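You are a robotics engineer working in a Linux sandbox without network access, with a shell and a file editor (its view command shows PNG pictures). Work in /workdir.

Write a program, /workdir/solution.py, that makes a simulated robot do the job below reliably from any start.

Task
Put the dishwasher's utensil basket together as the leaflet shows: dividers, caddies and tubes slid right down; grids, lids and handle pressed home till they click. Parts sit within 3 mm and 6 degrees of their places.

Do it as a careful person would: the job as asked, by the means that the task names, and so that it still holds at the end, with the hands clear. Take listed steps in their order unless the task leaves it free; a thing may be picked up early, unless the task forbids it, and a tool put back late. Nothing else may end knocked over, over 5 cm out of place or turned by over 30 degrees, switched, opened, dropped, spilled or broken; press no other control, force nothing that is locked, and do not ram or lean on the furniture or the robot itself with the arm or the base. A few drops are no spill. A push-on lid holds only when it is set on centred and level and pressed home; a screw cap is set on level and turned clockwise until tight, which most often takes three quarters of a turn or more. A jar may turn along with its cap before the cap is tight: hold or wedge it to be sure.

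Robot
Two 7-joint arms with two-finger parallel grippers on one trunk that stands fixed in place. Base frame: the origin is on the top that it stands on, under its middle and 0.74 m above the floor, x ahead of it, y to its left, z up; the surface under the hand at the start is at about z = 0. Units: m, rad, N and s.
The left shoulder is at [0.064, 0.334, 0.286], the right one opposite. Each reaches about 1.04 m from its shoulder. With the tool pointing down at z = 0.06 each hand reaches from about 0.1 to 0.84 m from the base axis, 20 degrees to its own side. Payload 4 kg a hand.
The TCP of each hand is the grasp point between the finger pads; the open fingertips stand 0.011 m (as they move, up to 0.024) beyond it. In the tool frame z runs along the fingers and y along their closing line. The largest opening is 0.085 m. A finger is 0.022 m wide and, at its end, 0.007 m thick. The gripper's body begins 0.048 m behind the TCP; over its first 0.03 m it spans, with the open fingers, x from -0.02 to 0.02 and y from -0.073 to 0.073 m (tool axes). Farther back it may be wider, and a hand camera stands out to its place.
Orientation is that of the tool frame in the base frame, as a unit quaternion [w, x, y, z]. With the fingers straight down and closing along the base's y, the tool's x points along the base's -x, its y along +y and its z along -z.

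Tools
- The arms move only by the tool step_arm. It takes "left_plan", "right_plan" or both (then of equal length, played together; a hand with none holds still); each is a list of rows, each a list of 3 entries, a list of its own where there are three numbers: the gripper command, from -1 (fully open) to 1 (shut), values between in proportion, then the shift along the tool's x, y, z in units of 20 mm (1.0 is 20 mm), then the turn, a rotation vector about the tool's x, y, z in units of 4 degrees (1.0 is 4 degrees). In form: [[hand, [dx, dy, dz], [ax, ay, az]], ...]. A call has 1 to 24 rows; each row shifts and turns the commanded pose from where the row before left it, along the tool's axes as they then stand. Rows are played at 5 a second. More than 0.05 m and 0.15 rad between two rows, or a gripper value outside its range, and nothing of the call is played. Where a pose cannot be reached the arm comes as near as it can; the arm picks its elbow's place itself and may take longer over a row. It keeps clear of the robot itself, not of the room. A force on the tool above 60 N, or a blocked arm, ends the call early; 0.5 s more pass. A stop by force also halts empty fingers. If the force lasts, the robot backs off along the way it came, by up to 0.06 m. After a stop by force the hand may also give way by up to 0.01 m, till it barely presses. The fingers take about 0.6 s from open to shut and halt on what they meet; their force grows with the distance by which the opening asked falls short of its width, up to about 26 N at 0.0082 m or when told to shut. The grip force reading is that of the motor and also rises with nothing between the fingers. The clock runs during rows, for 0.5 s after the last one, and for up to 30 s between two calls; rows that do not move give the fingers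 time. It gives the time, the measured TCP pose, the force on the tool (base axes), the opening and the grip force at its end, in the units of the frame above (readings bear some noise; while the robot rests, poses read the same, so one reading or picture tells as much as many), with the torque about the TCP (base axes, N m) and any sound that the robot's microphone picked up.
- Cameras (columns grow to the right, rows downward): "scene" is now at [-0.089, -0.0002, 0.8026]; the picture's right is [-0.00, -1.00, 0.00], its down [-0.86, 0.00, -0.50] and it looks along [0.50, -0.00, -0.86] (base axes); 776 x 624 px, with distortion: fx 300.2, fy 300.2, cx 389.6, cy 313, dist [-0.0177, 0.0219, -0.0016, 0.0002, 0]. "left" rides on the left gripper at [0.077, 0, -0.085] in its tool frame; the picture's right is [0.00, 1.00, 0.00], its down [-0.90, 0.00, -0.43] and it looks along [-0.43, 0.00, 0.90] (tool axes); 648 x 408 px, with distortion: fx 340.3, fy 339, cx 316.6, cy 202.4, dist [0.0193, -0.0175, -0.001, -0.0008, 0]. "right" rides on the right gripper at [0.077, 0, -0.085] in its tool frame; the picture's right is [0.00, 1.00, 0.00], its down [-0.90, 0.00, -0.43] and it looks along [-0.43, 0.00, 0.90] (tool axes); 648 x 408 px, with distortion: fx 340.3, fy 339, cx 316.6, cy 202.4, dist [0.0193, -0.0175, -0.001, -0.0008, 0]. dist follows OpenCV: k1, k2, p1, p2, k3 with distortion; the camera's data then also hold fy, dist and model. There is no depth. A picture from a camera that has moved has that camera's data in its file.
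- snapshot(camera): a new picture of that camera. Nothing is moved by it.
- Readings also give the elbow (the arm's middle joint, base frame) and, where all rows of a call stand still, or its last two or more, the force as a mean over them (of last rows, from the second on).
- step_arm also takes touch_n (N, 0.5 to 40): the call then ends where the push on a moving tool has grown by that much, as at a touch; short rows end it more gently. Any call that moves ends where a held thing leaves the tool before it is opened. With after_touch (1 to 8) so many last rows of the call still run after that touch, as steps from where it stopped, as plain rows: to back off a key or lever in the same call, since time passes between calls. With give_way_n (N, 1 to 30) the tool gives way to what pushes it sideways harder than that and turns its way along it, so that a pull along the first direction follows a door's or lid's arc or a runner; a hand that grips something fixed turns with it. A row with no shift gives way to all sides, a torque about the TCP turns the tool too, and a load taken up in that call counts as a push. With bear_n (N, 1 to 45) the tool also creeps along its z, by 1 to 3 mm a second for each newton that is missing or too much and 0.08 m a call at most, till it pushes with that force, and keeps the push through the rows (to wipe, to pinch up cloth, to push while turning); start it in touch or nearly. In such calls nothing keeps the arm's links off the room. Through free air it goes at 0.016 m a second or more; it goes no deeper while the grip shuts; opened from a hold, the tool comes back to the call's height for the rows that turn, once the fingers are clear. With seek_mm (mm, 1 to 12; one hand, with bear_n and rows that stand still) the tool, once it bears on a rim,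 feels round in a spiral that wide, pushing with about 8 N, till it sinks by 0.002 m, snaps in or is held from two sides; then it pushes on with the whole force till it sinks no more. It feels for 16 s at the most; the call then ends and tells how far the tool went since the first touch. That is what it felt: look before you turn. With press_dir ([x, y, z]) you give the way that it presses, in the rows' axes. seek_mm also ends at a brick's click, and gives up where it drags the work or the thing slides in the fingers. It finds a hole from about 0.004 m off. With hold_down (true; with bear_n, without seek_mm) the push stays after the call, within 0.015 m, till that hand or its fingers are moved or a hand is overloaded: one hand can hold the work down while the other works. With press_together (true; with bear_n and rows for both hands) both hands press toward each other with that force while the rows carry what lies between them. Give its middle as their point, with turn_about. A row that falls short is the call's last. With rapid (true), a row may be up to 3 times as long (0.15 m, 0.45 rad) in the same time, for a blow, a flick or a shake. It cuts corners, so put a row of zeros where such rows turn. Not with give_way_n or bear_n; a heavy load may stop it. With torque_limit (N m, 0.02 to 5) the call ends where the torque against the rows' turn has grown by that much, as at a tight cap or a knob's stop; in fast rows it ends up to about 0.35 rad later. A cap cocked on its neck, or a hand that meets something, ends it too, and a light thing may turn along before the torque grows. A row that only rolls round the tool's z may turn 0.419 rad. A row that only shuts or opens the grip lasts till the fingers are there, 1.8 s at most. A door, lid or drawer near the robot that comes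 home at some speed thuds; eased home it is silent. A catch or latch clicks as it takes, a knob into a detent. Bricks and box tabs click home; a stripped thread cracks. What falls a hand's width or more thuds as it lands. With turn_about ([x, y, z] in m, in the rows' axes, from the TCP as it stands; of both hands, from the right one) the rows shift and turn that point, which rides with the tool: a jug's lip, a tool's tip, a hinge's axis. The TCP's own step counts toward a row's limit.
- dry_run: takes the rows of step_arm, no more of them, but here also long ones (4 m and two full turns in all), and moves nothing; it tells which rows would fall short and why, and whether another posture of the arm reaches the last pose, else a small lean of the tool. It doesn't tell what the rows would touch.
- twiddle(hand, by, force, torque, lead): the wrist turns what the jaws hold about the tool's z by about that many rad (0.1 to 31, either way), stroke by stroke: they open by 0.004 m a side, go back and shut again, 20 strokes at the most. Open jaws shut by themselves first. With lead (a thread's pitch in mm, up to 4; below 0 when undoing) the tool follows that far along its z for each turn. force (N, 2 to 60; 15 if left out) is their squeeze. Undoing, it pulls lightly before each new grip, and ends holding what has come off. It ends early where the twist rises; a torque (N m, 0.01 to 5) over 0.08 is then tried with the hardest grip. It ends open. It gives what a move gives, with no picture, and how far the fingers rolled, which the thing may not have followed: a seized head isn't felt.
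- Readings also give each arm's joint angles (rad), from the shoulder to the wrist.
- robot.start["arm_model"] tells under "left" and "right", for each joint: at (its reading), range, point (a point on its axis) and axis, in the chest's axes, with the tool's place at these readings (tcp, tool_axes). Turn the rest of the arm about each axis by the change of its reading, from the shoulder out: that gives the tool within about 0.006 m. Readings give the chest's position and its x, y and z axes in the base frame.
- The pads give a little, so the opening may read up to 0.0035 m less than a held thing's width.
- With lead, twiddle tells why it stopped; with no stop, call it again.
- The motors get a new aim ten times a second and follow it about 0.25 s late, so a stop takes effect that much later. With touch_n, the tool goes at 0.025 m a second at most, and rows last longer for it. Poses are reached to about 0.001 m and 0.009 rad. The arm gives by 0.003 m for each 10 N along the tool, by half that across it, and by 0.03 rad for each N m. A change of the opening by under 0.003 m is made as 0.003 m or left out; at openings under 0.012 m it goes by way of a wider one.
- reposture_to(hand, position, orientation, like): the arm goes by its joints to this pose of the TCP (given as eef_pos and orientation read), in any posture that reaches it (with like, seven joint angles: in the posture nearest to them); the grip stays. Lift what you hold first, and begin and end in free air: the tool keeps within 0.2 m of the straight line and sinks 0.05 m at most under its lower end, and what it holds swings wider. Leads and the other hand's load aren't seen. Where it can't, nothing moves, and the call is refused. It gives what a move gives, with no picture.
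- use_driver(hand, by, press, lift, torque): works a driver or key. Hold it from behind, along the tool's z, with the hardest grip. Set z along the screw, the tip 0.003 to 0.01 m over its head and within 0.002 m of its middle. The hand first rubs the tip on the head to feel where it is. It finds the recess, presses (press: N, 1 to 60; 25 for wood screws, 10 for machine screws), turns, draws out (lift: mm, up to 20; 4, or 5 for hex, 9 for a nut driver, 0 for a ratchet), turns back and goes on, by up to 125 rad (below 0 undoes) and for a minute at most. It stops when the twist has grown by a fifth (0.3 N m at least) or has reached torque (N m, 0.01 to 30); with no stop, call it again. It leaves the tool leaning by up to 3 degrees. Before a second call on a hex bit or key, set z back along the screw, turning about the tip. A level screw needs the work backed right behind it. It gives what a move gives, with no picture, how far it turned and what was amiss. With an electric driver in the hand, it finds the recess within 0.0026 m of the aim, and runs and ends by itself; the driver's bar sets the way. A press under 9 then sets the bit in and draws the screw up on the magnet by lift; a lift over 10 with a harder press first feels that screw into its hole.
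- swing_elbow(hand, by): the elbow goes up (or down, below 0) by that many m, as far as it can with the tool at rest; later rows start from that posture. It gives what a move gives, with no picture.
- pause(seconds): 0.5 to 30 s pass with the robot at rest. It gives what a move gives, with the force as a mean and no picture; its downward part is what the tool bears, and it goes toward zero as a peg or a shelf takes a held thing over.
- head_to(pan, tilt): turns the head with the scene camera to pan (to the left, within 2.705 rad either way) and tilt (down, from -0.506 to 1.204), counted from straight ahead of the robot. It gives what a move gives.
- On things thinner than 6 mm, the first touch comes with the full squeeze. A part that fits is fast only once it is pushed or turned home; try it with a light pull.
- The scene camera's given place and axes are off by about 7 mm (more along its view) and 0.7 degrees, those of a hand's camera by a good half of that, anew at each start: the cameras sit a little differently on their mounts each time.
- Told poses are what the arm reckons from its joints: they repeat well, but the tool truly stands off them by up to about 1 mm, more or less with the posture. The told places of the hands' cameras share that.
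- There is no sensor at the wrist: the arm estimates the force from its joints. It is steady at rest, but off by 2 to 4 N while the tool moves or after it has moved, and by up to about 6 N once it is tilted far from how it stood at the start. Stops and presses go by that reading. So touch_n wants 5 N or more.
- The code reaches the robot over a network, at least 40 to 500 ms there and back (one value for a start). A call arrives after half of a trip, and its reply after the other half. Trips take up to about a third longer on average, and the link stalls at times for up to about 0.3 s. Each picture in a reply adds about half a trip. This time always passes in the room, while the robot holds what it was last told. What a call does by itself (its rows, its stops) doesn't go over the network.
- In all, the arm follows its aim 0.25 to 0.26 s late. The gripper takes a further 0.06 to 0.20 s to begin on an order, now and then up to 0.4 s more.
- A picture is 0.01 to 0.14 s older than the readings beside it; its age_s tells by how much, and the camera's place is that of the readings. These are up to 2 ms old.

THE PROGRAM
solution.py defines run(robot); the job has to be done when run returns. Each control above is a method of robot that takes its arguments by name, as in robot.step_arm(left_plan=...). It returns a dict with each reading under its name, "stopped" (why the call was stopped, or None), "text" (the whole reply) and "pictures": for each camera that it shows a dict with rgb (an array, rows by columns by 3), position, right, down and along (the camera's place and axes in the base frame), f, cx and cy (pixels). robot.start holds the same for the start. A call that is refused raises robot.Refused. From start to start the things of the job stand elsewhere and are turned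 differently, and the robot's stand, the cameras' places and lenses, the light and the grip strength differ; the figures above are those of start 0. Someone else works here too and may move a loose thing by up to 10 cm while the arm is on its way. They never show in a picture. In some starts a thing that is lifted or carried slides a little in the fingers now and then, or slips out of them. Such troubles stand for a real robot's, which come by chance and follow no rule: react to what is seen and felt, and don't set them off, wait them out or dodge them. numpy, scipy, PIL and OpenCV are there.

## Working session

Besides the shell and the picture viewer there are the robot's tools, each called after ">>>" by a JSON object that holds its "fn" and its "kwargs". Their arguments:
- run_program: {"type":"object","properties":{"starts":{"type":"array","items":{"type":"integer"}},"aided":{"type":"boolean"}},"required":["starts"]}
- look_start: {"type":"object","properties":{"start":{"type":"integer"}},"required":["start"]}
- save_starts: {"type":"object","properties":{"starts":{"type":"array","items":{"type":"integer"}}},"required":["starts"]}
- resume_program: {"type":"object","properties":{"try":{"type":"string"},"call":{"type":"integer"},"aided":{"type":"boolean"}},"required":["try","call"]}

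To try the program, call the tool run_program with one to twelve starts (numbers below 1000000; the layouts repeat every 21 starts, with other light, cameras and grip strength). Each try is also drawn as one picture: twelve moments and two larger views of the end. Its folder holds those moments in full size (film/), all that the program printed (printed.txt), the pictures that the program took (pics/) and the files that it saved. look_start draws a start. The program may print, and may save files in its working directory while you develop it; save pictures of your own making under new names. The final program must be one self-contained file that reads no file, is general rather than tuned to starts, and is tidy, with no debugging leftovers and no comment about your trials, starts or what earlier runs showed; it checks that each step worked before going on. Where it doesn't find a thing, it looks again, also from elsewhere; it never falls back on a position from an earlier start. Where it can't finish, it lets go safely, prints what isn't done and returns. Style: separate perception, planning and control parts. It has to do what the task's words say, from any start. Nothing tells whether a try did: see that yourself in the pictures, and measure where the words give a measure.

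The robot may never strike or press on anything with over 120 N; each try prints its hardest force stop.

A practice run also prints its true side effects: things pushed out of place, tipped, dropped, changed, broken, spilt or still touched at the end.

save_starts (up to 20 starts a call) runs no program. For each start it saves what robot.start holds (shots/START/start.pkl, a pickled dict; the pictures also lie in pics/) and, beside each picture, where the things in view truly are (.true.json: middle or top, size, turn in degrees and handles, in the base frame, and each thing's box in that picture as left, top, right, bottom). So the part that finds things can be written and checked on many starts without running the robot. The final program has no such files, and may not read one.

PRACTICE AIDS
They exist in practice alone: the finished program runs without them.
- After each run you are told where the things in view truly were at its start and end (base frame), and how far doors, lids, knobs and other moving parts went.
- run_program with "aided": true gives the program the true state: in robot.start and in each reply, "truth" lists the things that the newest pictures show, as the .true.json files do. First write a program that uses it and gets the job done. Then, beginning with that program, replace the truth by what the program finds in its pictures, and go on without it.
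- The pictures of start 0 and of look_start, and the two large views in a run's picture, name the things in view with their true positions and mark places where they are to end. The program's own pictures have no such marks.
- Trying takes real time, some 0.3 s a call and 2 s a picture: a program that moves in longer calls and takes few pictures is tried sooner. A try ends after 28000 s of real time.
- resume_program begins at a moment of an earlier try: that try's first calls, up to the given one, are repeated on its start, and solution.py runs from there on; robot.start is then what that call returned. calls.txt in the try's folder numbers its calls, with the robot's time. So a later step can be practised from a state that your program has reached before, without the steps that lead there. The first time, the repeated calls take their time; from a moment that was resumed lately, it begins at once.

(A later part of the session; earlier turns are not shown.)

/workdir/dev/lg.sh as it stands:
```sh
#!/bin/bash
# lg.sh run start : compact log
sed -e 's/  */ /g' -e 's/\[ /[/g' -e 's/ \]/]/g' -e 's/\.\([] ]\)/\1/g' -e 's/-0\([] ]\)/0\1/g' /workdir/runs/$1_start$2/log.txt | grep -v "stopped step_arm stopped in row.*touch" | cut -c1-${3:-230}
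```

```bash
cd /workdir/dev; cat src/j_scout.py src/f_world.py
```

```text
from i_arm import *  #DEV


# ======================================================================
# Control: finding out where things are
# ======================================================================

WORK_AREA = np.array([[0.0, -0.62], [0.6, 0.8]])
SURVEY = {"left": ((0.62, -90), (0.40, -90), (0.18, -90), (0.36, 90)),
          "right": ((-0.46, 90), (-0.24, 90), (-0.02, 90), (-0.15, -90))}
PARTS = (CADDY, TUBE, SPOON_GRID, FORK_GRID, LID, DIVIDER, HANDLE)


class Scout:
    def __init__(self, world, space, pilot):
        self.world, self.space, self.pilot = world, space, pilot
        self.azimuth = 0.0

    def sweep(self, x):
        """Pictures of the whole table, by hand."""
        views = {}
        for arm in self.space.arms:
            self.pilot.make_way_for(arm)
            arm.set_fingers(WIDEST)
            poses = [shift(x, y, 0.32) @ turn(z=yaw * DEG) @ DOWN for y, yaw in SURVEY[arm.name]]
            views[arm] = [self.pilot.picture_from(arm, pose) for pose in poses
                          if self.space.reachable(arm, pose, self.space.obstacles(arm))]
        return views

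    def first_look(self):
        for x in (0.34, 0.42, 0.28):
            views = self.sweep(x)
            found = find(sum(views.values(), []), BASKET, [], WORK_AREA, 1, spread=STANDING, view_spread=UNCALIBRATED)
            if found:
                break
        else:
            raise Trouble("the basket is nowhere to be seen")
        self.world.basket, self.world.things = found[0], found
        close = [view for arm in self.space.arms[::-1] for view in self.calibrate_camera(arm, views[arm])]
        turn_basket_right(close, self.world.basket)
        note("basket", MATCH)  #LOG
        self.take_stock(sum(views.values(), close), WORK_AREA)
        self.space.unknown = []

    def calibrate_camera(self, arm, earlier):
        """Finds the error of the camera's mount from views of the basket, and gives those views."""
        self.pilot.make_way_for(arm)
        basket = self.world.basket
        front = heading(basket.pose) + np.pi / 2 * np.sign(np.sin(heading(basket.pose)))
        for farther in (0, 0.03, 0.06):
            poses = [self.space.viewpoint(arm, basket.middle, front + turned * DEG, elevation * DEG, distance + farther)
                     for turned, elevation, distance in ((0, 48, 0.33), (90, 58, 0.3), (180, 82, 0.27), (270, 58, 0.3))]
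            views = self.pictures_from(arm, [pose for pose in poses if pose is not None])
            mount = calibrate(views, basket) if len(views) > 2 else None
            note("mount", arm.name, len(views), mount is not None and tw(np.eye(4), mount))  #LOG
            if mount is not None:
                arm.mount = mount
                for view in earlier:
                    view.pose = view.told @ mount
                return views
        raise Trouble(f"the {arm.name} camera doesn't make out the basket")

    def views_of(self, point, distance=0.33):
        """Pictures of a place from four sides, which are not the same as last time."""
        self.azimuth += 35 * DEG
        sides = [(self.azimuth + turned * DEG, elevation * DEG) for elevation in (62, 78)
                 for turned in (0, 180, 90, 270, 45, 225, 135, 315)]
        plans = {}
        for arm in [arm for arm in self.space.arms if not arm.load]:
            obstacles = self.space.obstacles(arm, parked=True)
            poses = (look_pose(arm, point, *side, distance) for side in sides)
            plans[arm] = list(islice((pose for pose in poses if self.space.reachable(arm, pose, obstacles)), 4))
        arm = max(plans, key=lambda arm: len(plans[arm]) - abs(np.linalg.norm(point - arm.kinematics.shoulder) - 0.5))
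        if not plans[arm]:
            raise Trouble("no camera gets near enough to the place")
        self.pilot.make_way_for(arm)
        arm.set_fingers(WIDEST)
        return self.pictures_from(arm, plans[arm])

    def pictures_from(self, arm, poses):
        by_wrist_roll = sorted(poses, key=lambda pose: arm.kinematics.solve(pose)[6])
        return [self.pilot.picture_from(arm, pose) for pose in by_wrist_roll]

    def take_stock(self, views, area):
        """Adds the things that stand in the area and are not known yet."""
        things = self.world.things
        if self.world.missing(LEAFLET):
            things += find(views, LEAFLET, things, area + ((0.3, 0), (0.2, 0)), 1, LEAFLET_LEAN, range(-40, 41, 5))
        for shape in (*PARTS[:4], TRAY, *PARTS[4:]):
            trays = self.world.loose(TRAY) if HANDLING.get(shape, COVER).plate else []
            for where in [*(area_around(tray.middle, 0.16) for tray in trays), area]:
                if self.world.missing(shape):
                    things += find(views, shape, things, where, self.world.missing(shape))
        note_world(self.world)  #LOG

    def recheck(self, views):
        """Follows the known things that these views show; forgets those that are gone or have to be found anew."""
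        world = self.world
        held = [arm.load for arm in self.space.arms]
        if world.basket not in held and agreement(views, world.basket, world.things)[1] > 300:
            self.follow_basket(views)
        for body in [body for shape in (*PARTS, TRAY) for body in world.loose(shape) if body not in held]:
            seeing = best_views(views, body, world.things, 3)
            if seeing and share_in_sight(seeing, body, world.things) > 0.6:
                seen, merit = follow(seeing, body, world.things, STILL if is_upright(body) else LYING)
                note("  recheck", body.shape.name, round(merit, 2), tw(body.pose, seen.pose))  #LOG
                if merit > (LIKELY if is_upright(body) else SURE):
                    body.pose = seen.pose
                elif body.shape is not TRAY:
                    world.things.remove(body)

    def follow_basket(self, views):
        world, basket = self.world, self.world.basket
        world.put(basket, levelled(basket.pose))
        others = [body for body in world.things if body not in world.assembly]
        body, merit = follow(views, basket, others, STANDING)
        if merit < SURE:
            poses = [basket.pose @ turn(z=yaw * DEG) for yaw in range(-45, 46, 5)]
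            farther, farther_merit = locate(views, basket.shape, poses, 0.11, others, spread=STANDING)
            if farther_merit > merit + CLEARLY:
                body, merit = farther, farther_merit
        note("  follow basket", round(merit, 2), tw(basket.pose, body.pose), off_truth(body))  #LOG
        if merit > LIKELY:
            world.put(basket, body.pose)

    def add_missing(self, views, area):
        """Looks for the parts that are not accounted for, however they may lie."""
        world = self.world
        if world.missing(DIVIDER):
            world.things += find_by_holes(views, world.things, area, world.missing(DIVIDER))
        for seat in world.next_seats():
            if world.missing(seat.shape):
                world.things += find_seated(views, seat.shape, world.host(seat).pose @ seat.pose, world.things)
        for shape in PARTS:
            if world.missing(shape):
                self.add_tumbled(views, shape, area)
        note_world(self.world)  #LOG

    def add_tumbled(self, views, shape, area):
        """Adds the fallen parts of this shape that the views show; a faint one gets a closer look first."""
        world = self.world
        for body, merit in find_tumbled(views, shape, world.things, area, world.missing(shape) + 3):
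            if merit < LIKELY + 0.1:
                with suppress(Trouble):
                    closer, spot = self.views_of(body.middle, 0.24), area_around(body.middle, 0.07)
                    body, merit = next(find_tumbled(closer, shape, world.things, spot, 2), (None, 0.0))
            if merit > LIKELY:
                world.things.append(body)
            if not world.missing(shape):
                break

    def look_around(self, place):
        """Brings what is known about a place up to date."""
        place = np.clip(place[:2], *WORK_AREA)
        views = self.views_of(np.array([*place, 0.03]))
        self.recheck(views)
        self.add_missing(views, np.clip(area_around(place, 0.2), *(WORK_AREA + ((-0.05,), (0.05,)))))

    def search_table(self, x):
        views = sum(self.sweep(x).values(), [])
        self.recheck(views)
        self.add_missing(views, WORK_AREA)
        self.take_stock(views, WORK_AREA)
from e_kinematics import *  #DEV


# ======================================================================
# Planning: what the leaflet asks for
# ======================================================================

HALF_TURN = turn(z=np.pi)


@dataclass(frozen=True)
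class Handling:
    """How one kind of part is held and put in; lengths in its own frame."""
    width: float            # between the pads
    depth: float            # height of the fingertips
    mouth: float            # height above its seat at which it enters
    key: tuple              # the point that has to meet the mouth
    plate: bool = False     # goes into slots; held by its faces
    railed: bool = False    # goes into a channel; only one way round
    clicks: bool = False

    @property
    def turns(self):
        return [np.eye(4)] if self.railed else [np.eye(4), HALF_TURN]


COVER = Handling(6 * MM, 12 * MM, 8 * MM, (0, 0, 0), clicks=True)
HANDLING = {
    DIVIDER: Handling(3 * MM, 64 * MM, 96 * MM, (0, 41.5 * MM, 0), plate=True),
    HANDLE: Handling(10 * MM, 126 * MM, 96 * MM, (0, 41.5 * MM, 0), plate=True, clicks=True),
    CADDY: Handling(56 * MM, 45 * MM, 56 * MM, (-30.7 * MM, 0, 6 * MM), railed=True),
    TUBE: Handling(24 * MM, 60 * MM, 56 * MM, (-17.7 * MM, 0, 6 * MM), railed=True),
    SPOON_GRID: COVER, FORK_GRID: COVER, LID: COVER,
}
INNER_PARTS = (DIVIDER, SPOON_GRID, FORK_GRID)      # these go in while the basket is still open and bare


@dataclass(eq=False)
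class Seat:
    """A part's place in the basket or, if `on` is given, on the part in that seat."""
    shape: Shape
    pose: np.ndarray
    on: object = None
    part: Body = None
    clicked: bool = False


def leaflet_seats():
    """All seats, in the order of the leaflet's steps."""
    def pair(shape, x, y, z, mirrored=False, yaw=0.0):
        return [Seat(shape, shift(side * x * MM, y * MM, z * MM) @ turn(z=yaw + np.pi * (mirrored and side < 0)))
                for side in (1, -1)]

    caddies = pair(CADDY, 134.7, 0, 0, mirrored=True)
    return [*pair(DIVIDER, 52, 0, 4), *pair(SPOON_GRID, 26, 0, 92), *pair(FORK_GRID, 78, 0, 92), *caddies,
            *(Seat(LID, shift(z=62 * MM), caddy) for caddy in caddies),
            *pair(TUBE, 52, -65.3, 0, yaw=-np.pi / 2), Seat(HANDLE, shift(z=4 * MM))]


class World:
    """What is known to stand on the table."""

    def __init__(self):
        self.seats = leaflet_seats()
        self.basket, self.things = None, []

    @property
    def assembly(self):
        return [self.basket, *(seat.part for seat in self.seats if seat.part in self.things)]

    def next_seats(self):
        """The empty seats of the first step that isn't done."""
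        empty = [seat for seat in self.seats if not seat.part]
        return [seat for seat in empty if seat.shape is empty[0].shape]

    def loose(self, shape):
        return [body for body in self.things if body.shape is shape and body not in self.assembly]

    def missing(self, shape):
        wanted = {LEAFLET: 1, TRAY: 2}.get(shape) or sum(seat.shape is shape and not seat.part for seat in self.seats)
        return max(0, wanted - len(self.loose(shape)))

    def is_astray(self, part):
        """Whether a loose part lies in the basket or on it."""
        over = BASKET.bounds + [0 * UP, 50 * MM * UP]
        return box_distance(apply(inverse(self.basket.pose), part.middle[None]), over[None])[0] < 0

    def host(self, seat):
        return seat.on.part if seat.on else self.basket

    def offset(self, seat, part):
        """How far the part's middle stands from its place in the seat, as a twist in the seat's frame."""
        middle = frame(part.shape.middle)
        relative = inverse(self.host(seat).pose @ seat.pose) @ part.pose
        return min((twist_between(middle, relative @ way @ middle) for way in HANDLING[part.shape].turns),
                   key=lambda twist: np.linalg.norm(twist[3:]))

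    def is_home(self, seat, part):
        offset = self.offset(seat, part)
        return np.linalg.norm(offset[:2]) < 3 * MM and np.linalg.norm(offset[3:]) < 6 * DEG and offset[2] < 2.5 * MM

    def lodges_in(self, seat, part):
        """Whether the part seems to have entered the seat, however far."""
        offset = self.offset(seat, part)
        askew = np.arccos(np.clip(part.pose[2, 2], -1, 1)) if part.shape is TUBE else np.linalg.norm(offset[3:])
        entered = offset[2] < max(HANDLING[part.shape].mouth - 15 * MM, 12 * MM)
        return np.linalg.norm(offset[:2]) < 5 * MM and askew < 8 * DEG and entered

    def fill(self, seat, part):
        """Notes the part as seated; one that has no play becomes a piece of its host."""
        seat.part, host = part, self.host(seat)
        if not HANDLING[seat.shape].railed:
            host.shape = host.shape.joined(seat.shape, seat.pose)
            self.things.remove(part)

    def vacate(self, seat):
        """Notes the part in one of the basket's seats as loose again, and gives it."""
        pieces, self.basket.shape = self.basket.shape.pieces, BASKET
        for shape, pose in pieces:
            if pose is not seat.pose:
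                self.basket.shape = self.basket.shape.joined(shape, pose)
        part, seat.part = seat.part, None
        part.pose = self.basket.pose @ seat.pose
        self.things.append(part)
        return part

    def put(self, body, pose):
        """Gives a body a new pose; what hangs on the basket goes along with that."""
        motion = pose @ inverse(body.pose)
        for each in self.assembly if body is self.basket else [body]:
            each.pose = motion @ each.pose


# ======================================================================
# Planning: grips
# ======================================================================

WIDEST = 85 * MM


@dataclass(eq=False)
class Grip:
    """A way to hold a thing, in the thing's frame."""
    pose: np.ndarray        # of the tool
    width: float            # between the pads
    retreat: np.ndarray     # the shift that takes the open fingers well clear of the thing
    cost: float
    seating: bool = False   # whether the part can be put into its seat like this
    changes: int = 0        # how often it has been tried to change this grip for another

    @property
    def opening(self):
        return min(self.width + 20 * MM, WIDEST)

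    def backed(self, share=1.0):
        return frame(share * self.retreat) @ self.pose

    def slid_to(self, pose):
        """The grip after the thing has moved in the fingers."""
        distance, angle = gap_between(self.pose, pose)
        return replace(self, pose=pose, seating=self.seating and distance < 20 * MM and angle < 25 * DEG)


def seating_grips(shape):
    """Grips from above, upright first and then leaning about the closing line."""
    handling, grips = HANDLING[shape], []
    retreat = UP * (shape.bounds[1, 2] - handling.depth + 30 * MM)
    for lean, way in product(np.radians([0, 12, -12, 22, -22, 31, -31, 39, -39]), handling.turns):
        depth = handling.depth + (11 * MM * abs(np.sin(lean)) if handling is COVER else 0)
        pose = way @ shift(z=depth) @ turn(z=-np.pi / 2 * handling.plate) @ turn(y=lean) @ DOWN
        grips.append(Grip(pose @ shift(z=-fingertip(handling.width)), handling.width, retreat,
                          abs(lean) / (12 * DEG), seating=True))
    if shape is DIVIDER:        # held less deep, it leaves the hand's body above the handle that stands next to it
        grips += [replace(grip, pose=shift(z=8 * MM) @ grip.pose, cost=grip.cost + 0.8) for grip in grips[:6]]
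    return grips


def pinch_sites(shape):
    """Middle, closing line and width wherever two opposite faces fit between the pads."""
    for point, normal in zip(*box_faces(shape.hull, 20 * MM)):
        enter, leave = ray_spans(point, -normal[None], shape.hull)
        widths = leave[(enter < leave) & (leave > 2 * MM) & (leave < WIDEST - 1.5 * MM) & (normal.sum() > 0)]
        for width in np.unique(widths.astype(float).round(5)):
            if box_distance(point - normal[None] * (width + 0.2 * MM), shape.hull)[0] > 0:
                yield point - normal * width / 2, normal, width


def pinches(body, leans=(0, 20, -20, 40, -40)):
    """Grips on the body as it lies, leaning by these degrees from the steepest; the best first."""
    shape, down, grips = body.shape, -body.pose[2, :3], []
    for middle, closing, width in pinch_sites(shape):
        steepest = down - closing * (down @ closing)
        if np.linalg.norm(steepest) < 0.35:
            continue
        lever = np.linalg.norm(np.cross(middle - shape.middle, closing))
        tight = width > WIDEST - 5 * MM
        for lean, side, beyond in product(np.radians([0] if tight else leans), (1, -1), (12 * MM, 1.5 * MM)):
            ahead = rotation(closing * lean) @ unit(steepest)
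            axes = np.column_stack([np.cross(side * closing, ahead), side * closing, ahead])
            pose = frame(middle, axes) @ shift(z=beyond - fingertip(width))
            if separation(pose, hand_boxes(width + 2 * MM), np.eye(4), shape.hull) > 0:
                depth = beyond + ((middle - corners_of(shape.bounds)) @ ahead).max()
                cost = (lever / (25 * MM) + np.arccos(np.clip(ahead @ down, -1, 1)) / (20 * DEG)
                        + 1.5 * (beyond < 5 * MM) + 1.5 * tight)
                grips.append(Grip(pose, width, -ahead * min(depth + 30 * MM, 70 * MM), cost))
    return sorted(grips, key=lambda grip: grip.cost)
```

```bash
cd /workdir/dev; ./lg.sh 042 115 900 | awk '$1>850 && $1<1030' | grep world; cat sh.py; python3 sh.py 042 115 "[66,67,68,69]"
```

```text
 853.9 c313 p70 world basket(436,110,59|92) leaflet(606,166,133|-0) caddy(271,378,38|-46) caddy(260,529,37|152) tube(457,-141,42|-178) tube(456,-220,44|180) fork grid(82,-118,12|-170) tray(329,453,4|-94) tray(341,-179,4|90) caddy lid(360,-180,16|-90) caddy lid(360,-257,17|-90) handle(383,370,81|86)
 942.1 c338 p78 world basket(437,110,59|92) leaflet(606,166,133|-0) caddy(271,378,38|-47) caddy(260,529,37|152) tube(457,-140,43|-178) tube(457,-220,44|180) fork grid(81,-118,12|-169) tray(330,453,2|-94) tray(341,-179,4|90) caddy lid(361,-180,16|-90) caddy lid(361,-258,17|-90) handle(383,370,81|86)
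 942.1 c338 p78 world basket(437,110,59|92) leaflet(606,166,133|-0) caddy(271,378,38|-47) caddy(260,529,37|152) tube(457,-140,43|-178) tube(457,-220,44|180) fork grid(81,-118,12|-169) tray(330,453,2|-94) tray(341,-179,4|90) caddy lid(361,-180,16|-90) caddy lid(361,-258,17|-90) handle(383,370,81|86)
1024.5 c364 p86 world basket(437,110,59|92) leaflet(606,166,133|-0) caddy(271,378,38|-47) caddy(260,529,37|152) tube(457,-140,43|-178) tube(457,-220,44|-180) fork grid(81,-118,12|-169) tray(330,452,2|-94) tray(341,-179,4|90) caddy lid(361,-180,16|-90) caddy lid(361,-258,17|-90) handle(383,370,81|86) divider(430,162,52|93) divider(436,57,52|92)
1024.5 c364 p86 world basket(437,110,59|92) leaflet(606,166,133|-0) caddy(271,378,38|-47) caddy(260,529,37|152) tube(457,-140,43|-178) tube(457,-220,44|-180) fork grid(81,-118,12|-169) tray(330,452,2|-94) tray(341,-179,4|90) caddy lid(361,-180,16|-90) caddy lid(361,-258,17|-90) handle(383,370,81|86) divider(430,162,52|93) divider(436,57,52|92)
"""helpers for the run shots"""
from dv import *
from h_ways import *
import glob
BYNAME={s.name:s for s in (BASKET,DIVIDER,HANDLE,CADDY,TUBE,SPOON_GRID,FORK_GRID,LID,TRAY,LEAFLET)}
KIN={}
def loadrun(run,st):
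    d=pickle.load(open(f'/workdir/runs/{run:03d}_start{st}/shots.pkl','rb'))
    for k in ('left','right'): KIN[k]=Kinematics(d['model'][k],shift(z=0.2857))
    return d['shots']
def view_of(s,mount=None):
    s=dict(s); s['rgb']=cv2.imdecode(s['rgb'],1)
    v=View(s,s['mount'] if mount is None else mount); v.tool=s['tool']; v.blinds.append((s['tool'],finger_boxes(s['opening'])))
    for k,q in s['joints'].items():
        v.blinds+=KIN[k].links(np.array(q))+[(frame(KIN[k].shoulder*(1,1,0)),block(46,46,(0,335))[None])]
        if k!=s['cam']: v.blinds.append((KIN[k].forward(np.array(q))[0],hand_boxes(s['openings'][k])))
    return v
def world_of(s): return [Body(BYNAME[n],p.copy()) for n,p in s['world']]
def save(ims,name='/tmp/o.png',cols=2):
    h=max(i.shape[0] for i in ims); w=max(i.shape[1] for i in ims)
    rows=-(-len(ims)//cols); out=np.zeros((rows*h,min(cols,len(ims))*w,3),np.uint8)
    for k,i in enumerate(ims): out[k//cols*h:k//cols*h+i.shape[0],k%cols*w:k%cols*w+i.shape[1]]=i
    Image.fromarray(out).save(name)
if __name__=='__main__':
    sh=loadrun(int(sys.argv[1]),int(sys.argv[2])); ims=[]
    for k in eval(sys.argv[3]):
        im=np.ascontiguousarray(cv2.imdecode(sh[k]['rgb'],1)[::-1,::-1]); cv2.putText(im,f"p{k} {sh[k]['cam']} {sh[k]['t']:.0f}s",(5,20),0,0.6,(255,0,0),2); ims.append(im)
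    save(ims,cols=int(sys.argv[4]) if len(sys.argv)>4 else 2)
```

View /tmp/o.png

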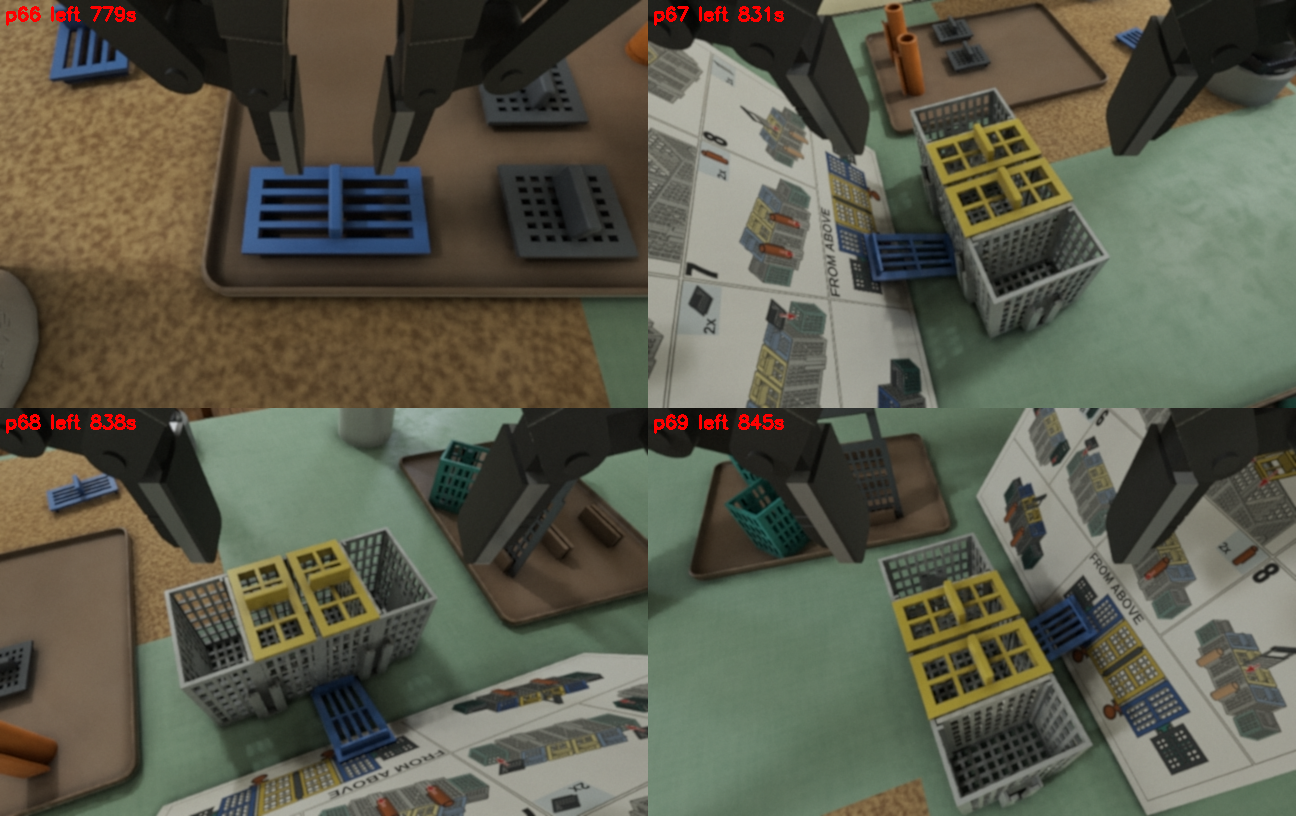

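```bash
cd /workdir/dev; cat src/d_finding.py
```

```text
from c_vision import *  #DEV


# ======================================================================
# Perception: finding things
# ======================================================================

RESTING = (4 * MM, 4 * MM, 2 * MM, 0.03, 0.03, 0.08)
STANDING = (3 * MM, 3 * MM, 0.3 * MM, 0.0005, 0.0005, 0.02)
HANGING = (1 * MM, 1 * MM, 0.3 * MM, 0.003, 0.003, 0.02)
REGISTERED = (0.3 * MM,) * 3 + (0.001,) * 3
CALIBRATED = (0.6 * MM,) * 3 + (0.002,) * 3
UNCALIBRATED = (5 * MM,) * 3 + (0.006,) * 3
FAINT, LIKELY, SURE = 0.36, 0.45, 0.66      # qualities of a fit
CLEARLY = 0.06                              # a difference between two of them
STILL = (1.5 * MM, 1.5 * MM, 0.7 * MM, 0.01, 0.01, 0.03)
LYING = (2 * MM,) * 3 + (0.03,) * 3
BOX_FRAME = np.array([point for point in product(np.linspace(0, 1, 7), repeat=3) if np.isin(point, (0, 1)).sum() > 1])


def is_upright(body):
    return body.pose[2, 2] > np.cos(4 * DEG) and body.pose[2, 3] < 8 * MM


def spun(body, vector):
    """The body's pose, turned about its middle."""
    return frame(body.middle) @ turn(*vector) @ frame(-body.middle) @ body.pose


def corners_of(box):
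    return np.array([[box[i, 0], box[j, 1], box[k, 2]] for i in (0, 1) for j in (0, 1) for k in (0, 1)])


def resting(shape, tilt=np.eye(4)):
    """The shape tilted and set on the table, its middle over the origin."""
    lowest = min(apply(tilt, corners_of(box))[:, 2].min() for box in shape.hull)
    return shift(*-apply(tilt, shape.middle)[:2], -lowest) @ tilt


def silhouette(view, solids):
    """A mask of the pixels that these (pose, boxes) cover."""
    mask = np.zeros(view.size[::-1], np.uint8)
    for pose, boxes in solids:
        for box in boxes:
            points = apply(pose, box[0] + BOX_FRAME * (box[1] - box[0]))
            points = points[(points - view.pose[:3, 3]) @ view.pose[:3, 2] > 0.01]
            if len(points):
                cv2.fillConvexPoly(mask, cv2.convexHull((8 * view.project(points)).astype(np.int32)), 1, shift=3)
    return mask.astype(np.float32)


def unexplained(view, known):
    """A mask of the pixels that neither the robot nor a known thing covers."""
    solids = [(body.pose, body.shape.bounds[None]) for body in known if body.shape is not TRAY]
    return 1 - silhouette(view, [*solids, *view.blinds])


def overlap(views, body, others):
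    """How well the body's silhouette matches the patch of its colour, 0 to 1."""
    both, either = 0.0, 1.0
    around = body.shape.bounds + np.array([[-12 * MM], [12 * MM]])
    for view in views:
        weight = silhouette(view, [(body.pose, [around])]) * unexplained(view, [o for o in others if o is not body])
        mask, likeness = silhouette(view, [(body.pose, body.shape.hull)]), view.likeness(body.shape.colours)
        both += (weight * mask * likeness).sum()
        either += (weight * np.maximum(mask, likeness)).sum()
    return both / either


def proposals(views, shape, rest, known, area, count):
    """Places in the area (low and high corner) where the pictures have a patch like the shape."""
    step = np.clip(shape.radius / 8, 5 * MM, 15 * MM)
    xs, ys = (np.arange(low, high, step) for low, high in np.transpose(area))
    cells = np.stack(np.meshgrid(xs, ys, 0.0, indexing="ij"), -1)[:, :, 0]
    inside = apply(rest, shape.face_points)
    around = apply(rest, shape.outline + 3 * step * shape.normals[shape.main].sum(1))
    around = around[box_distance(apply(inverse(rest), around * (1, 1, 0) + UP * np.clip(
        around[:, 2:], inside[:, 2].min(), inside[:, 2].max())), shape.bounds[None]) > 2 * step]
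    levels = np.unique(np.quantile(inside[:, 2], [0.15, 0.4, 0.65, 0.9]).round(2))
    volume = np.zeros((len(levels), *cells.shape[:2], 2), np.float32)
    for view in views:
        mask = unexplained(view, known)
        likeness = view.likeness(shape.colours) * (view.texture if shape.perforated else 1)
        layers = cv2.GaussianBlur(np.dstack([likeness * mask, mask]), (0, 0), 2)
        for layer, level in zip(volume, levels):
            layer += sample(layers, view.project(cells + UP * level)) * view.covers(cells + UP * level)[..., None]
    volume = volume[..., 0] / (volume[..., 1] + 0.3)
    points = np.concatenate([inside, around])
    weights = np.r_[np.full(len(inside), 1 / len(inside)), np.full(len(around), -0.7 / len(around))]
    level_of = np.abs(points[:, 2:] - levels).argmin(1)
    half = int(np.hypot(*points.T[:2]).max() / step) + 2
    heat = np.zeros(cells.shape[:2], np.float32)
    for yaw in range(0, 360, 15):
        kernels = np.zeros((len(levels), 2 * half + 1, 2 * half + 1), np.float32)
        offsets = np.round(apply(turn(z=yaw * DEG), points)[:, :2] / step).astype(int) + half
        np.add.at(kernels, (level_of, *offsets.T), weights)
        heat = np.maximum(heat, sum(cv2.filter2D(layer, -1, kernel, borderType=cv2.BORDER_CONSTANT)
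                                    for layer, kernel in zip(volume, kernels)))
    for _ in range(count):
        best = np.unravel_index(heat.argmax(), heat.shape)
        if heat[best] < 0.12:
            return
        HEAT[0] = heat[best]  #LOG
        yield cells[best]
        heat[np.linalg.norm(cells - cells[best], axis=2) < 0.6 * shape.radius] = 0


def best_views(views, body, others, count):
    points = body.shape.face_points[thinned(np.arange(len(body.shape.face_points)), 300)]
    merits = [in_sight(view, body, points, others).mean() / view.pixel_size(body.middle) for view in views]
    return [views[k] for k in np.argsort(merits)[::-1][:count] if merits[k] > 0.25 * max(merits)]


def share_in_sight(views, body, others):
    """How much of what the best of the views could show of the body it does show."""
    points = body.shape.face_points[thinned(np.arange(len(body.shape.face_points)), 300)]
    eyes = [apply(inverse(body.pose), view.pose[:3, 3]) for view in views]
    facing = [(~hidden_by(body.shape.bars, eye, points, 0.4 * MM)).sum() for eye in eyes]
    return max(in_sight(view, body, points, others).sum() / (1 + most) for view, most in zip(views, facing))


def quality(views, body, others=()):
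    """How well the pictures bear out the body's edges and colour, 0 to 1."""
    share, count = agreement(views, body, others)
    fills = [sample(view.likeness(body.shape.colours), view.project(places)[None])[0]
             for view in views for places in [face_places(view, body, others)] if len(places)]
    if not fills:
        return 0.0
    return share * count / (count + 15) * min(1.0, np.concatenate(fills).mean() / (0.35 if body.shape is TUBE else 0.6))


def fit_alone(views, body, others, spread, view_spread, reaches=(3, 2, 1.5), about=None):
    """Fits one body and tells its quality; the cameras give way for this fit only."""
    poses = [view.pose for view in views]
    play = Play(frame(body.middle) if about is None else about, spread)
    fit(views, {body: play}, others, [view_spread] * len(views), reaches=reaches)
    merit = quality(views, body, others)
    for view, pose in zip(views, poses):
        view.pose = pose
    return merit


def locate(views, shape, poses, span, others, spread=RESTING, view_spread=CALIBRATED, keep=4, most_views=4):
    """The body that fits best within `span` of one of the poses, and its quality."""
    probe = Body(shape, poses[0])
    views = best_views(views, probe, others, most_views)
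    if not views:
        return probe, 0.0
    step = max(span / 5, 2 * MM)
    shifts = lattice_of(step, span, span, 0)
    scores = search(views, probe, poses, shifts, step, others)
    tried, results = [], []
    for row in np.argsort(-scores.max(1)):
        if len(tried) == keep or any(gap_between(poses[row], pose)[1] < 25 * DEG for pose in tried):
            continue
        tried.append(poses[row])
        body = Body(shape, frame(shifts[scores[row].argmax()]) @ poses[row])
        for fine in (step / 2, step / 4)[:1 + (step > 4 * MM)]:
            turned = [spun(body, (0, 0, k * min(fine / shape.radius, 5 * DEG))) for k in range(-2, 3)]
            near = lattice_of(fine, 3 * fine, 3 * fine, 0)
            fine_scores = search(views, body, turned, near, fine, others)
            best_turn, best_shift = np.unravel_index(fine_scores.argmax(), fine_scores.shape)
            body.pose = frame(near[best_shift]) @ turned[best_turn]
        results.append((body, fit_alone(views, body, others, spread, view_spread, (4, 3, 2, 1.5))))
    return max(results, key=lambda result: result[1] + overlap(views, result[0], others))


def check_turn(views, body, others, **options):
    """Tries the body at all turns about its own axis, since several of them look much alike."""
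    poses = [body.pose @ turn(z=yaw * DEG) for yaw in range(0, 360, 10 if body.shape is TUBE else 90)]
    return locate(views, body.shape, poses, 6 * MM, others, most_views=5, **options)


def stands_free(body, others):
    """Whether the body keeps out of the other things and out from under the leaflet."""
    def clashes(other):
        local = apply(inverse(other.pose), body.middle)
        if other.shape is body.shape is TRAY:
            return np.linalg.norm(local) < TRAY.radius
        if other.shape is LEAFLET:
            return local[0] > 0 and abs(local[1]) < 0.21
        inside = box_distance(local[None], other.shape.hull)[0] < 0
        amid = np.linalg.norm(local - other.shape.middle) < 12 * MM
        return (inside or amid) and TRAY not in (body.shape, other.shape)

    return not any(map(clashes, others))


def area_around(point, reach):
    return np.array([point[:2] - reach, point[:2] + reach])


def find(views, shape, known, area, count, tilt=np.eye(4), yaws=range(0, 360, 10), **options):
    """Up to `count` bodies of the shape that rest in the area and are not known yet."""
    rest, found, doubtful = shift(z=2 * MM * (shape is not BASKET)) @ resting(shape, tilt), [], []
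    for place in proposals(views, shape, rest, known, area, 4 + 2 * count):
        poses = [frame(place) @ turn(z=yaw * DEG) @ rest for yaw in yaws]
        body, merit = locate(views, shape, poses, max(0.4 * shape.radius, 16 * MM), [*known, *found], **options)
        if merit > 0.7 * LIKELY and shape in (CADDY, TUBE):
            body, merit = check_turn(views, body, [*known, *found], **options)
        LOG.append((shape.name, np.r_[place[:2], HEAT[0]], merit, body))  #LOG
        if merit > SURE and stands_free(body, [*known, *found]):
            found.append(body)
        elif merit > LIKELY:
            doubtful.append((merit, body))
        if len(found) == count:
            break
    for _, body in sorted(doubtful, key=lambda item: -item[0]):
        if len(found) < count and stands_free(body, [*known, *found]):
            found.append(body)
    return found


def follow(views, body, others, spread):
    """Where a body is now that has stayed about where it was, and the quality of that."""
    others, best = [other for other in others if other is not body], Body(body.shape, body.pose)
    merit = fit_alone(views, best, others, spread, CALIBRATED, (3, 3, 2, 1.5))
    for span, widest_turn in ((14 * MM, 12), (40 * MM, 30)):
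        if merit < SURE:
            poses = [spun(body, (0, 0, yaw * DEG)) for yaw in np.linspace(-widest_turn, widest_turn, 9)]
            farther, farther_merit = locate(views, body.shape, poses, span, others, spread)
            if farther_merit > merit + CLEARLY and stands_free(farther, others):
                best, merit = farther, farther_merit
    return best, merit


def calibrate(views, basket):
    """How a hand's camera really sits on its mount, from views of the basket; None if they disagree."""
    shifts = lattice_of(2 * MM, 18 * MM, 18 * MM, 14 * MM)
    seen = np.concatenate([shifts[search([view], basket, [basket.pose], shifts, 2 * MM)[0].argmax()]
                           for view in views])
    rows = np.vstack([np.hstack([np.eye(3)[:, :2], -view.pose[:3, :3]]) for view in views])
    weights = np.ones(len(seen))
    for _ in range(6):
        errors = np.linalg.lstsq(rows * weights[:, None], seen * weights, rcond=None)[0]
        weights = 1 / np.hypot(rows @ errors - seen, 1.5 * MM)
    trial = Body(BASKET, shift(*errors[:2]) @ basket.pose)
    for view in views:
        view.pose = view.told @ frame(errors[2:])
    rest = fit(views, {trial: Play(trial.pose, STANDING)}, view_spread=[REGISTERED] * len(views),
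               mount_spread=(3 * MM,) * 3 + (0.01,) * 3, reaches=(3, 3, 2, 1.5, 1.5))
    if np.mean([agreement([view], trial)[0] for view in views]) < 0.62:
        return None
    basket.pose = trial.pose
    return frame(errors[2:]) @ rest


def register(views, basket, others):
    """Moves the basket as the first view shows it, and the other cameras till they agree; tells how well they do."""
    shifts = lattice_of(1 * MM, 4 * MM, 4 * MM, 0)
    seen = [shifts[sum(search([view], basket, [basket.pose], shifts, 1 * MM, others, main_only)[0]
                       for main_only in (True, False)).argmax()] for view in views]
    basket.pose = frame(seen[0]) @ basket.pose
    for view, offset in zip(views, seen):
        view.pose = frame(seen[0] - offset) @ view.pose
    fit(views, {basket: Play(basket.pose, STANDING)}, others, work_spreads(views))
    return agreement(views, basket, others)[0]


def work_spreads(views):
    """How far the working hand's camera and the ones that look on may be off."""
    return [(0.4 * MM,) * 3 + (0.002,) * 3] + [(1 * MM,) * 3 + (0.004,) * 3] * (len(views) - 1)


def turn_basket_right(views, basket):
    """Puts the side with the tubes' channels where the views of the long walls show it."""
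    def match(pose):
        offsets = []
        for view in views:
            edges = Edges(view, Body(BASKET, pose), most=4000)
            x, y, z = BASKET.points[edges.index].T
            near_side = y * apply(inverse(pose), view.pose[:3, 3])[1] > 0
            at_channels = (np.abs(np.abs(x) - 52 * MM) < 15 * MM) & (np.abs(y) > 41 * MM) & (z < 62 * MM)
            offsets += list(edges.match(2.0)[near_side & at_channels])
        MATCH.append((np.nan_to_num(np.exp(-np.square(offsets) / 0.8)).mean(), len(offsets)))  #LOG
        return np.nan_to_num(np.exp(-np.square(offsets) / 0.8)).sum() / (len(offsets) + 1)

    views = [view for view in views if abs(unit(view.pose[:3, 3] - basket.middle) @ basket.pose[:3, 1]) > 0.38]
    basket.pose = max(basket.pose, basket.pose @ turn(z=np.pi), key=match)


def see_in_hand(views, part, held, others):
    """Finds how the part lies between the pads, where it may have slid or turned; tells the quality."""
    tool, rest = views[0].tool, [other for other in others if other is not part]

    def fitted(pose, doubt=CLEARLY):
        trial = Body(part.shape, pose)
        merit = fit_alone(views, trial, rest, in_hand_spread(part), CALIBRATED, (3, 3, 2), tool)
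        return merit + agreement(views, trial, rest, True)[0] - doubt, merit, trial.pose

    def searched(pose, angles, step, span):
        trial = Body(part.shape, pose)
< truncated lines 293-357 >
...hat shape that isn't known yet."""
    def beyond(bodies):
        return cv2.erode(unexplained(view, bodies), np.ones((7, 7)))

    likeness = view.likeness(shape.colours) * (view.texture if shape.perforated else 1)
    patch = cv2.morphologyEx(likeness, cv2.MORPH_CLOSE, cv2.getStructuringElement(cv2.MORPH_ELLIPSE, (15, 15)))
    basket = next(body for body in known if body.shape.name == BASKET.name)
    seated = seated_pieces([basket])
    telling = beyond([body for body in known if body.shape is LEAFLET or body.shape.colours[0] in shape.colours])
    if shape is DIVIDER:
        telling *= beyond([basket])
    elif "dark" in shape.colours:
        telling *= np.maximum(beyond([basket]), 1 - beyond([body for body in seated if body.shape is not DIVIDER]))
        patch *= np.clip(2 - 6 * cv2.GaussianBlur(view.likeness(("yellow", "blue", "teal")), (0, 0), 6), 0, 1)
    against = np.clip(1 - 3 * patch, 0, 1) * (0.25 + 0.75 * unexplained(view, known))
    return np.clip(3 * patch - 1, 0, 1) * telling - against


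class Swarm:
    """Many guesses at a part's pose, which are bettered by how their silhouettes cover its patches."""

    def __init__(self, views, shape, known, area):
        size = int(40000 * np.prod(area[1] - area[0]))
        self.views, self.shape, self.random = views, shape, np.random.default_rng(0)
        self.points, self.normals = skin_of(shape)
        self.maps = [evidence(view, shape, known) for view in views]
        self.middles = self.random.uniform([*area[0], 0], [*area[1], 0.14], (size, 3))
        self.axes = Rotation.random(size, 0).as_matrix()

    def scores(self, middles, axes, blur):
        turned = axes.astype(np.float32).transpose(0, 2, 1)
        points, normals = self.points @ turned, self.normals @ turned
        middles[:, 2] = np.maximum(middles[:, 2], -points[..., 2].min(1))
        points, total = points + middles[:, None].astype(np.float32), 0.0
        for view, image in zip(self.views, self.maps):
            sight = view.pose[:3, 3].astype(np.float32) - points
            areas = np.maximum((sight * normals).sum(2), 0) / (sight * sight).sum(2) ** 1.5
            image = np.pad(cv2.GaussianBlur(image, (0, 0), blur)[1:-1, 1:-1], 1)
            total = total + (areas * sample(image, view.project(points))).mean(1)
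        return total * 4 * 0.33 ** 2 / len(self.views)

    def settle(self, size=100, brood=12, rounds=22):
        """The poses at which the best guesses end up, the best first, and its score."""
        batches = [slice(first, first + 5000) for first in range(0, len(self.middles), 5000)]
        scores = np.concatenate([self.scores(self.middles[batch], self.axes[batch], 6) for batch in batches])
        chosen = np.argsort(-scores)[:size]
        middles, axes, rows = self.middles[chosen], self.axes[chosen], np.arange(size)
        for step in np.geomspace(1, 0.07, rounds):
            noise = step * self.random.normal(size=(size, brood, 6)) * (np.arange(brood) > 0)[:, None]
            tried_middles = (middles[:, None] + 12 * MM * noise[..., :3]).reshape(-1, 3)
            turns = Rotation.from_rotvec(0.4 * noise[..., 3:].reshape(-1, 3)).as_matrix()
            tried_axes = turns @ np.repeat(axes, brood, axis=0)
            scores = self.scores(tried_middles, tried_axes, 2 + 4 * step).reshape(size, brood)
            best = rows * brood + scores.argmax(1)
            middles, axes = tried_middles[best], tried_axes[best]
        order = np.argsort(-scores.max(1))
        return [frame(middles[k], axes[k]) @ frame(-self.shape.middle) for k in order], scores.max()

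    def support(self, body, others):
        """The mean evidence at the places where the views should show the body."""
        places = [face_places(view, body, others) for view in self.views]
        values = [sample(image, view.project(seen)[None])[0]
                  for view, image, seen in zip(self.views, self.maps, places) if len(seen)]
        return np.concatenate(values).mean() if values else 0.0

    def rule_out(self, body):
        for view, image in zip(self.views, self.maps):
            covered = cv2.dilate(silhouette(view, [(body.pose, body.shape.bounds[None])]), np.ones((9, 9)))
            image[(covered > 0) & (image > 0)] = 0


def look_alikes(shape):
    """Turns after which the shape has much the same silhouette."""
    if shape is TUBE:
        upside_down = shift(z=shape.bounds[1, 2]) @ turn(x=np.pi)
        return [way @ turn(z=yaw * DEG) for way in (np.eye(4), upside_down) for yaw in range(0, 360, 45)]
    sides = shape.bounds[1] - shape.bounds[0]
    turns = [axes for axes in Rotation.create_group("O").as_matrix().round()
             if np.abs(np.log(np.abs(axes) @ sides / sides)).max() < 0.25 and (shape is CADDY or axes[:, 0].sum() > 0)]
    return [frame(shape.middle, axes) @ frame(-shape.middle) for axes in turns]


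def distinct(shape, poses):
    """The poses in which the shape fills another space than in any before them."""
    seen = []
    for pose in poses:
        corners = apply(pose, corners_of(shape.bounds))
        if all(np.linalg.norm(corners[:, None] - other, axis=2).min(1).mean() > 0.25 * shape.radius for other in seen):
            seen.append(corners)
            yield pose


def find_seated(views, shape, home, others):
    """The body that has fallen into its seat by itself, in a list; an empty one if none has."""
    body = Body(shape, home)
    seeing = best_views(views, body, others, 4)
    merit = fit_alone(seeing, body, others, LYING, CALIBRATED) if seeing else 0.0
    note("  seated?", shape.name, round(merit, 2), off_truth(body))  #LOG
    return [body] if merit > (FAINT if shape is DIVIDER else LIKELY + 0.13) and stands_free(body, others) else []


def fit_tumbled(views, shape, pose, others, steps):
    """Fits a body whose pose is known only roughly, first by its outline; gives it with its merit."""
    body = Body(shape, pose)
    for step in steps:
        poses = [spun(body, vector * step / shape.radius) for vector in (np.zeros(3), *np.eye(3), *-np.eye(3))]
        shifts = lattice_of(step, 2 * step, 2 * step, 2 * step)
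        scores = search(views, body, poses, shifts, step, others)
        best_pose, best_shift = np.unravel_index(scores.argmax(), scores.shape)
        body.pose = frame(shifts[best_shift]) @ poses[best_pose]
    fit(views, {body: Play(frame(body.middle), ADRIFT)}, others, reaches=(6, 4, 3), main_only=True)
    return body, fit_alone(views, body, others, LYING, CALIBRATED)


def clearance(body, others):
    """How far the body is from the table or the nearest thing; below zero if it would reach into it."""
    lowest = apply(body.pose, body.shape.outline)[:, 2].min()
    return min(lowest, *(separation(body.pose, body.shape.hull, other.pose, other.shape.hull) for other in others))


def best_fit(views, shape, guesses, others):
    """The body that fits best near one of the first few guesses at its pose, and its merit."""
    def worth(result):
        return result[1] + overlap(views, result[0], others) - 0.15 * (clearance(result[0], others) < -4 * MM)

    results, turns = [], look_alikes(shape)
    for pose in islice(distinct(shape, guesses), 3):
        for ways, steps in ((turns, (3, 1.5)), (turns[:4], (7, 7, 5, 5, 3, 3, 2, 1.5))):
            results += [fit_tumbled(views, shape, pose @ way, others, np.array(steps) * MM) for way in ways]
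            RESULTS[:] = results  #LOG
            body, merit = max(results, key=worth)
            if merit > SURE:
                return body, merit
    return body, merit


def find_tumbled(views, shape, known, area, tries):
    """Bodies of the shape that may lie in the area and are not known yet, one by one with their merits."""
    swarm = Swarm(views, shape, known, area)
    for _ in range(tries):
        guesses, score = swarm.settle()
        seeing = best_views(views, Body(shape, guesses[0]), known, 4)
        if score < 0.08 or not seeing:
            return
        body, merit = best_fit(seeing, shape, guesses, known)
        support, gap = swarm.support(body, known), clearance(body, known)
        LOG.append((support, guesses, list(RESULTS)))  #LOG
        note("  tumbled", shape.name, round(score, 2), round(support, 2), round(merit, 2), np.round(body.middle, 3), round(np.degrees(np.arccos(body.pose[2, 2]))), round(gap / MM), off_truth(body))  #LOG
        is_new = all(np.linalg.norm(body.middle - piece.middle) > 8 * MM for piece in seated_pieces(known))
        may_be = is_new and gap > -5 * MM and (support > 0.12 if merit > SURE else support > 0.25 and gap < 8 * MM)
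        swarm.rule_out(body if may_be and merit > LIKELY else Body(shape, guesses[0]))
        if may_be and merit > FAINT:
            yield body, merit


# ======================================================================
# Perception: a divider by its holes, where its colour doesn't set it off
# ======================================================================

HOLE_PLACES = np.array(list(product([0.0], *(np.mean(spans, axis=1) for spans in DIVIDER_HOLES.values()))))
HOLE_PITCH = np.ptp(HOLE_PLACES[[0, len(DIVIDER_HOLES["z"]) + 1]], axis=0)


def hole_grids(view):
    """Sets of dark patches in rows and columns: their numbers along both, and their rays."""
    _, _, stats, centres = cv2.connectedComponentsWithStats((view.hollows > 0.45).astype(np.uint8), connectivity=4)
    small = (stats[:, cv2.CC_STAT_AREA] > 4) & (stats[:, cv2.CC_STAT_AREA] < 250)
    centres, sizes = centres[small], np.log(stats[small, cv2.CC_STAT_AREA])
    tree, taken, cells = cKDTree(centres), np.zeros(len(centres), bool), lattice_of(1, 8, 8)
    terms = np.column_stack([np.ones(len(cells)), cells, cells ** 2, cells.prod(1)])
    for seed, centre in enumerate(centres if len(centres) > 8 else ()):
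        first, *steps = centres[tree.query(centre, 9)[1][1:]] - centre
        second = next((step for step in steps if abs(unit(step) @ unit(first)) < 0.8), None)
        if taken[seed] or second is None or np.linalg.norm(second) > 30:
            continue
        expected, matched = centre + cells @ (first, second), ~cells.any(1)
        for _ in range(10):
            misses, nearest = tree.query(expected)
            adjoining = np.abs(cells[:, None] - cells[matched]).sum(2).min(1) < 2
            alike = np.abs(sizes[nearest] - sizes[seed]) < 0.9
            matched = adjoining & alike & (misses < 0.15 * np.linalg.norm(first) + 0.6)
            if matched.sum() < 4:
                break
            normal = terms[matched].T @ terms[matched] + np.diag([1e-6] * 3 + [10] * 3)
            expected = terms @ np.linalg.solve(normal, terms[matched].T @ centres[nearest[matched]])
        if matched.sum() > 8 and taken[nearest[matched]].mean() < 0.7:
            taken[nearest[matched]] = True
            yield cells[matched], view.rays(centres[nearest[matched]])


def through_known_holes(view, rays, known):
    """The share of the rays that pass through a hole in the first known plate they meet."""
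    def distances(body, boxes):
        camera = inverse(body.pose) @ view.pose
        enter, leave = ray_spans(camera[:3, 3], unit(rays) @ camera[:3, :3].T, boxes)
        return np.where(enter < leave, enter, 9.0).min(1)

    plates, bars = np.min([(distances(body, body.shape.hull), distances(body, body.shape.bars))
                           for body in known if body.shape.perforated], axis=0)
    return (bars > plates + 3 * MM).mean()


def hole_planes(views, view, cells, rays):
    """Where the holes would lie if they were a divider's: how well the other views agree, a frame, the holes in it."""
    for shear, order in product((0, 1, -1), (1, -1)):
        numbers = (cells + np.outer(cells[:, 1], (shear, 0)))[:, ::order]
        spots = np.column_stack([np.zeros(len(cells)), numbers - np.median(numbers, axis=0).round()]) * HOLE_PITCH
        _, turns, places, _ = cv2.solvePnPGeneric(spots, rays[:, :2].copy(), np.eye(3), None, flags=cv2.SOLVEPNP_IPPE)
        for vector, place in zip(turns, places):
            plane = view.pose @ frame(place.ravel(), rotation(vector))
            shifts = np.outer(np.linspace(-0.06, 0.06, 25), plane[:3, 3] - view.pose[:3, 3])
            scores = np.zeros(len(shifts))
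            for other in [other for other in views if other is not view]:
                on_holes, on_bars = (sample(other.hollows, other.project(apply(plane, points) + shifts[:, None]))
                                     for points in (spots, spots + HOLE_PITCH / 2))
                scores += np.maximum(0, (on_holes - on_bars).sum(1)) / (len(spots) + 20)
            yield scores.max(), frame(shifts[scores.argmax()]) @ plane, spots


def fit_on_holes(views, plane, spots, others):
    """The divider that fits best with its holes at these spots of the plane, and its quality."""
    places = [way @ frame(-hole) for way in (np.eye(4), turn(x=np.pi)) for hole in HOLE_PLACES]
    places = [place for place in places if (cKDTree(apply(place, HOLE_PLACES)).query(spots)[0] < 1 * MM).mean() > 0.8
              and clearance(Body(DIVIDER, plane @ place), others) > -10 * MM]
    body = Body(DIVIDER, plane @ places[0] if places else plane)
    views = places and best_views(views, body, others, 4)
    if not views:
        return body, 0.0
    scores = search(views, body, [plane @ place for place in places], lattice_of(*[2 * MM] * 4), 2 * MM, others)
    place = places[scores.max(1).argmax()]
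    body.pose = plane @ place
    fit_alone(views, body, others, (3 * MM,) * 3 + (0.08,) * 3, CALIBRATED)
    body = max((Body(DIVIDER, body.pose @ inverse(place) @ other_place) for other_place in places),
               key=lambda trial: quality(views, trial, others) + agreement(views, trial, others, True)[0]
               + min(0.0, clearance(trial, others)) / (30 * MM))
    return body, fit_alone(views, body, others, LYING, CALIBRATED)


def find_by_holes(views, known, area, count):
    """Up to `count` dividers in the area that are not known yet."""
    guesses = [guess for view in views for cells, rays in hole_grids(view)
               if through_known_holes(view, rays, known) < 0.8 for guess in hole_planes(views, view, cells, rays)]
    low, high, found = (*area[0], -8 * MM), (*area[1], 0.17), []
    guesses = [guess for guess in guesses if np.all((low < guess[1][:3, 3]) & (guess[1][:3, 3] < high))]
    for _, plane, spots in sorted(guesses, key=lambda guess: -guess[0])[:10]:
        others = [*known, *found]
        if len(found) < count and stands_free(Body(DIVIDER, plane @ frame(-DIVIDER.middle)), others):
            body, merit = fit_on_holes(views, plane, spots, others)
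            if merit > LIKELY: note("  by holes", round(merit, 2), np.round(body.middle, 3), round(clearance(body, others) / MM), off_truth(body))  #LOG
            if merit > SURE and clearance(body, others) > -4 * MM and stands_free(body, others):
                found.append(body)
    return found
LOG=[];RESULTS=[];HEAT=[0];MATCH=[];note=off_truth=lambda *a: None  #LOG
```

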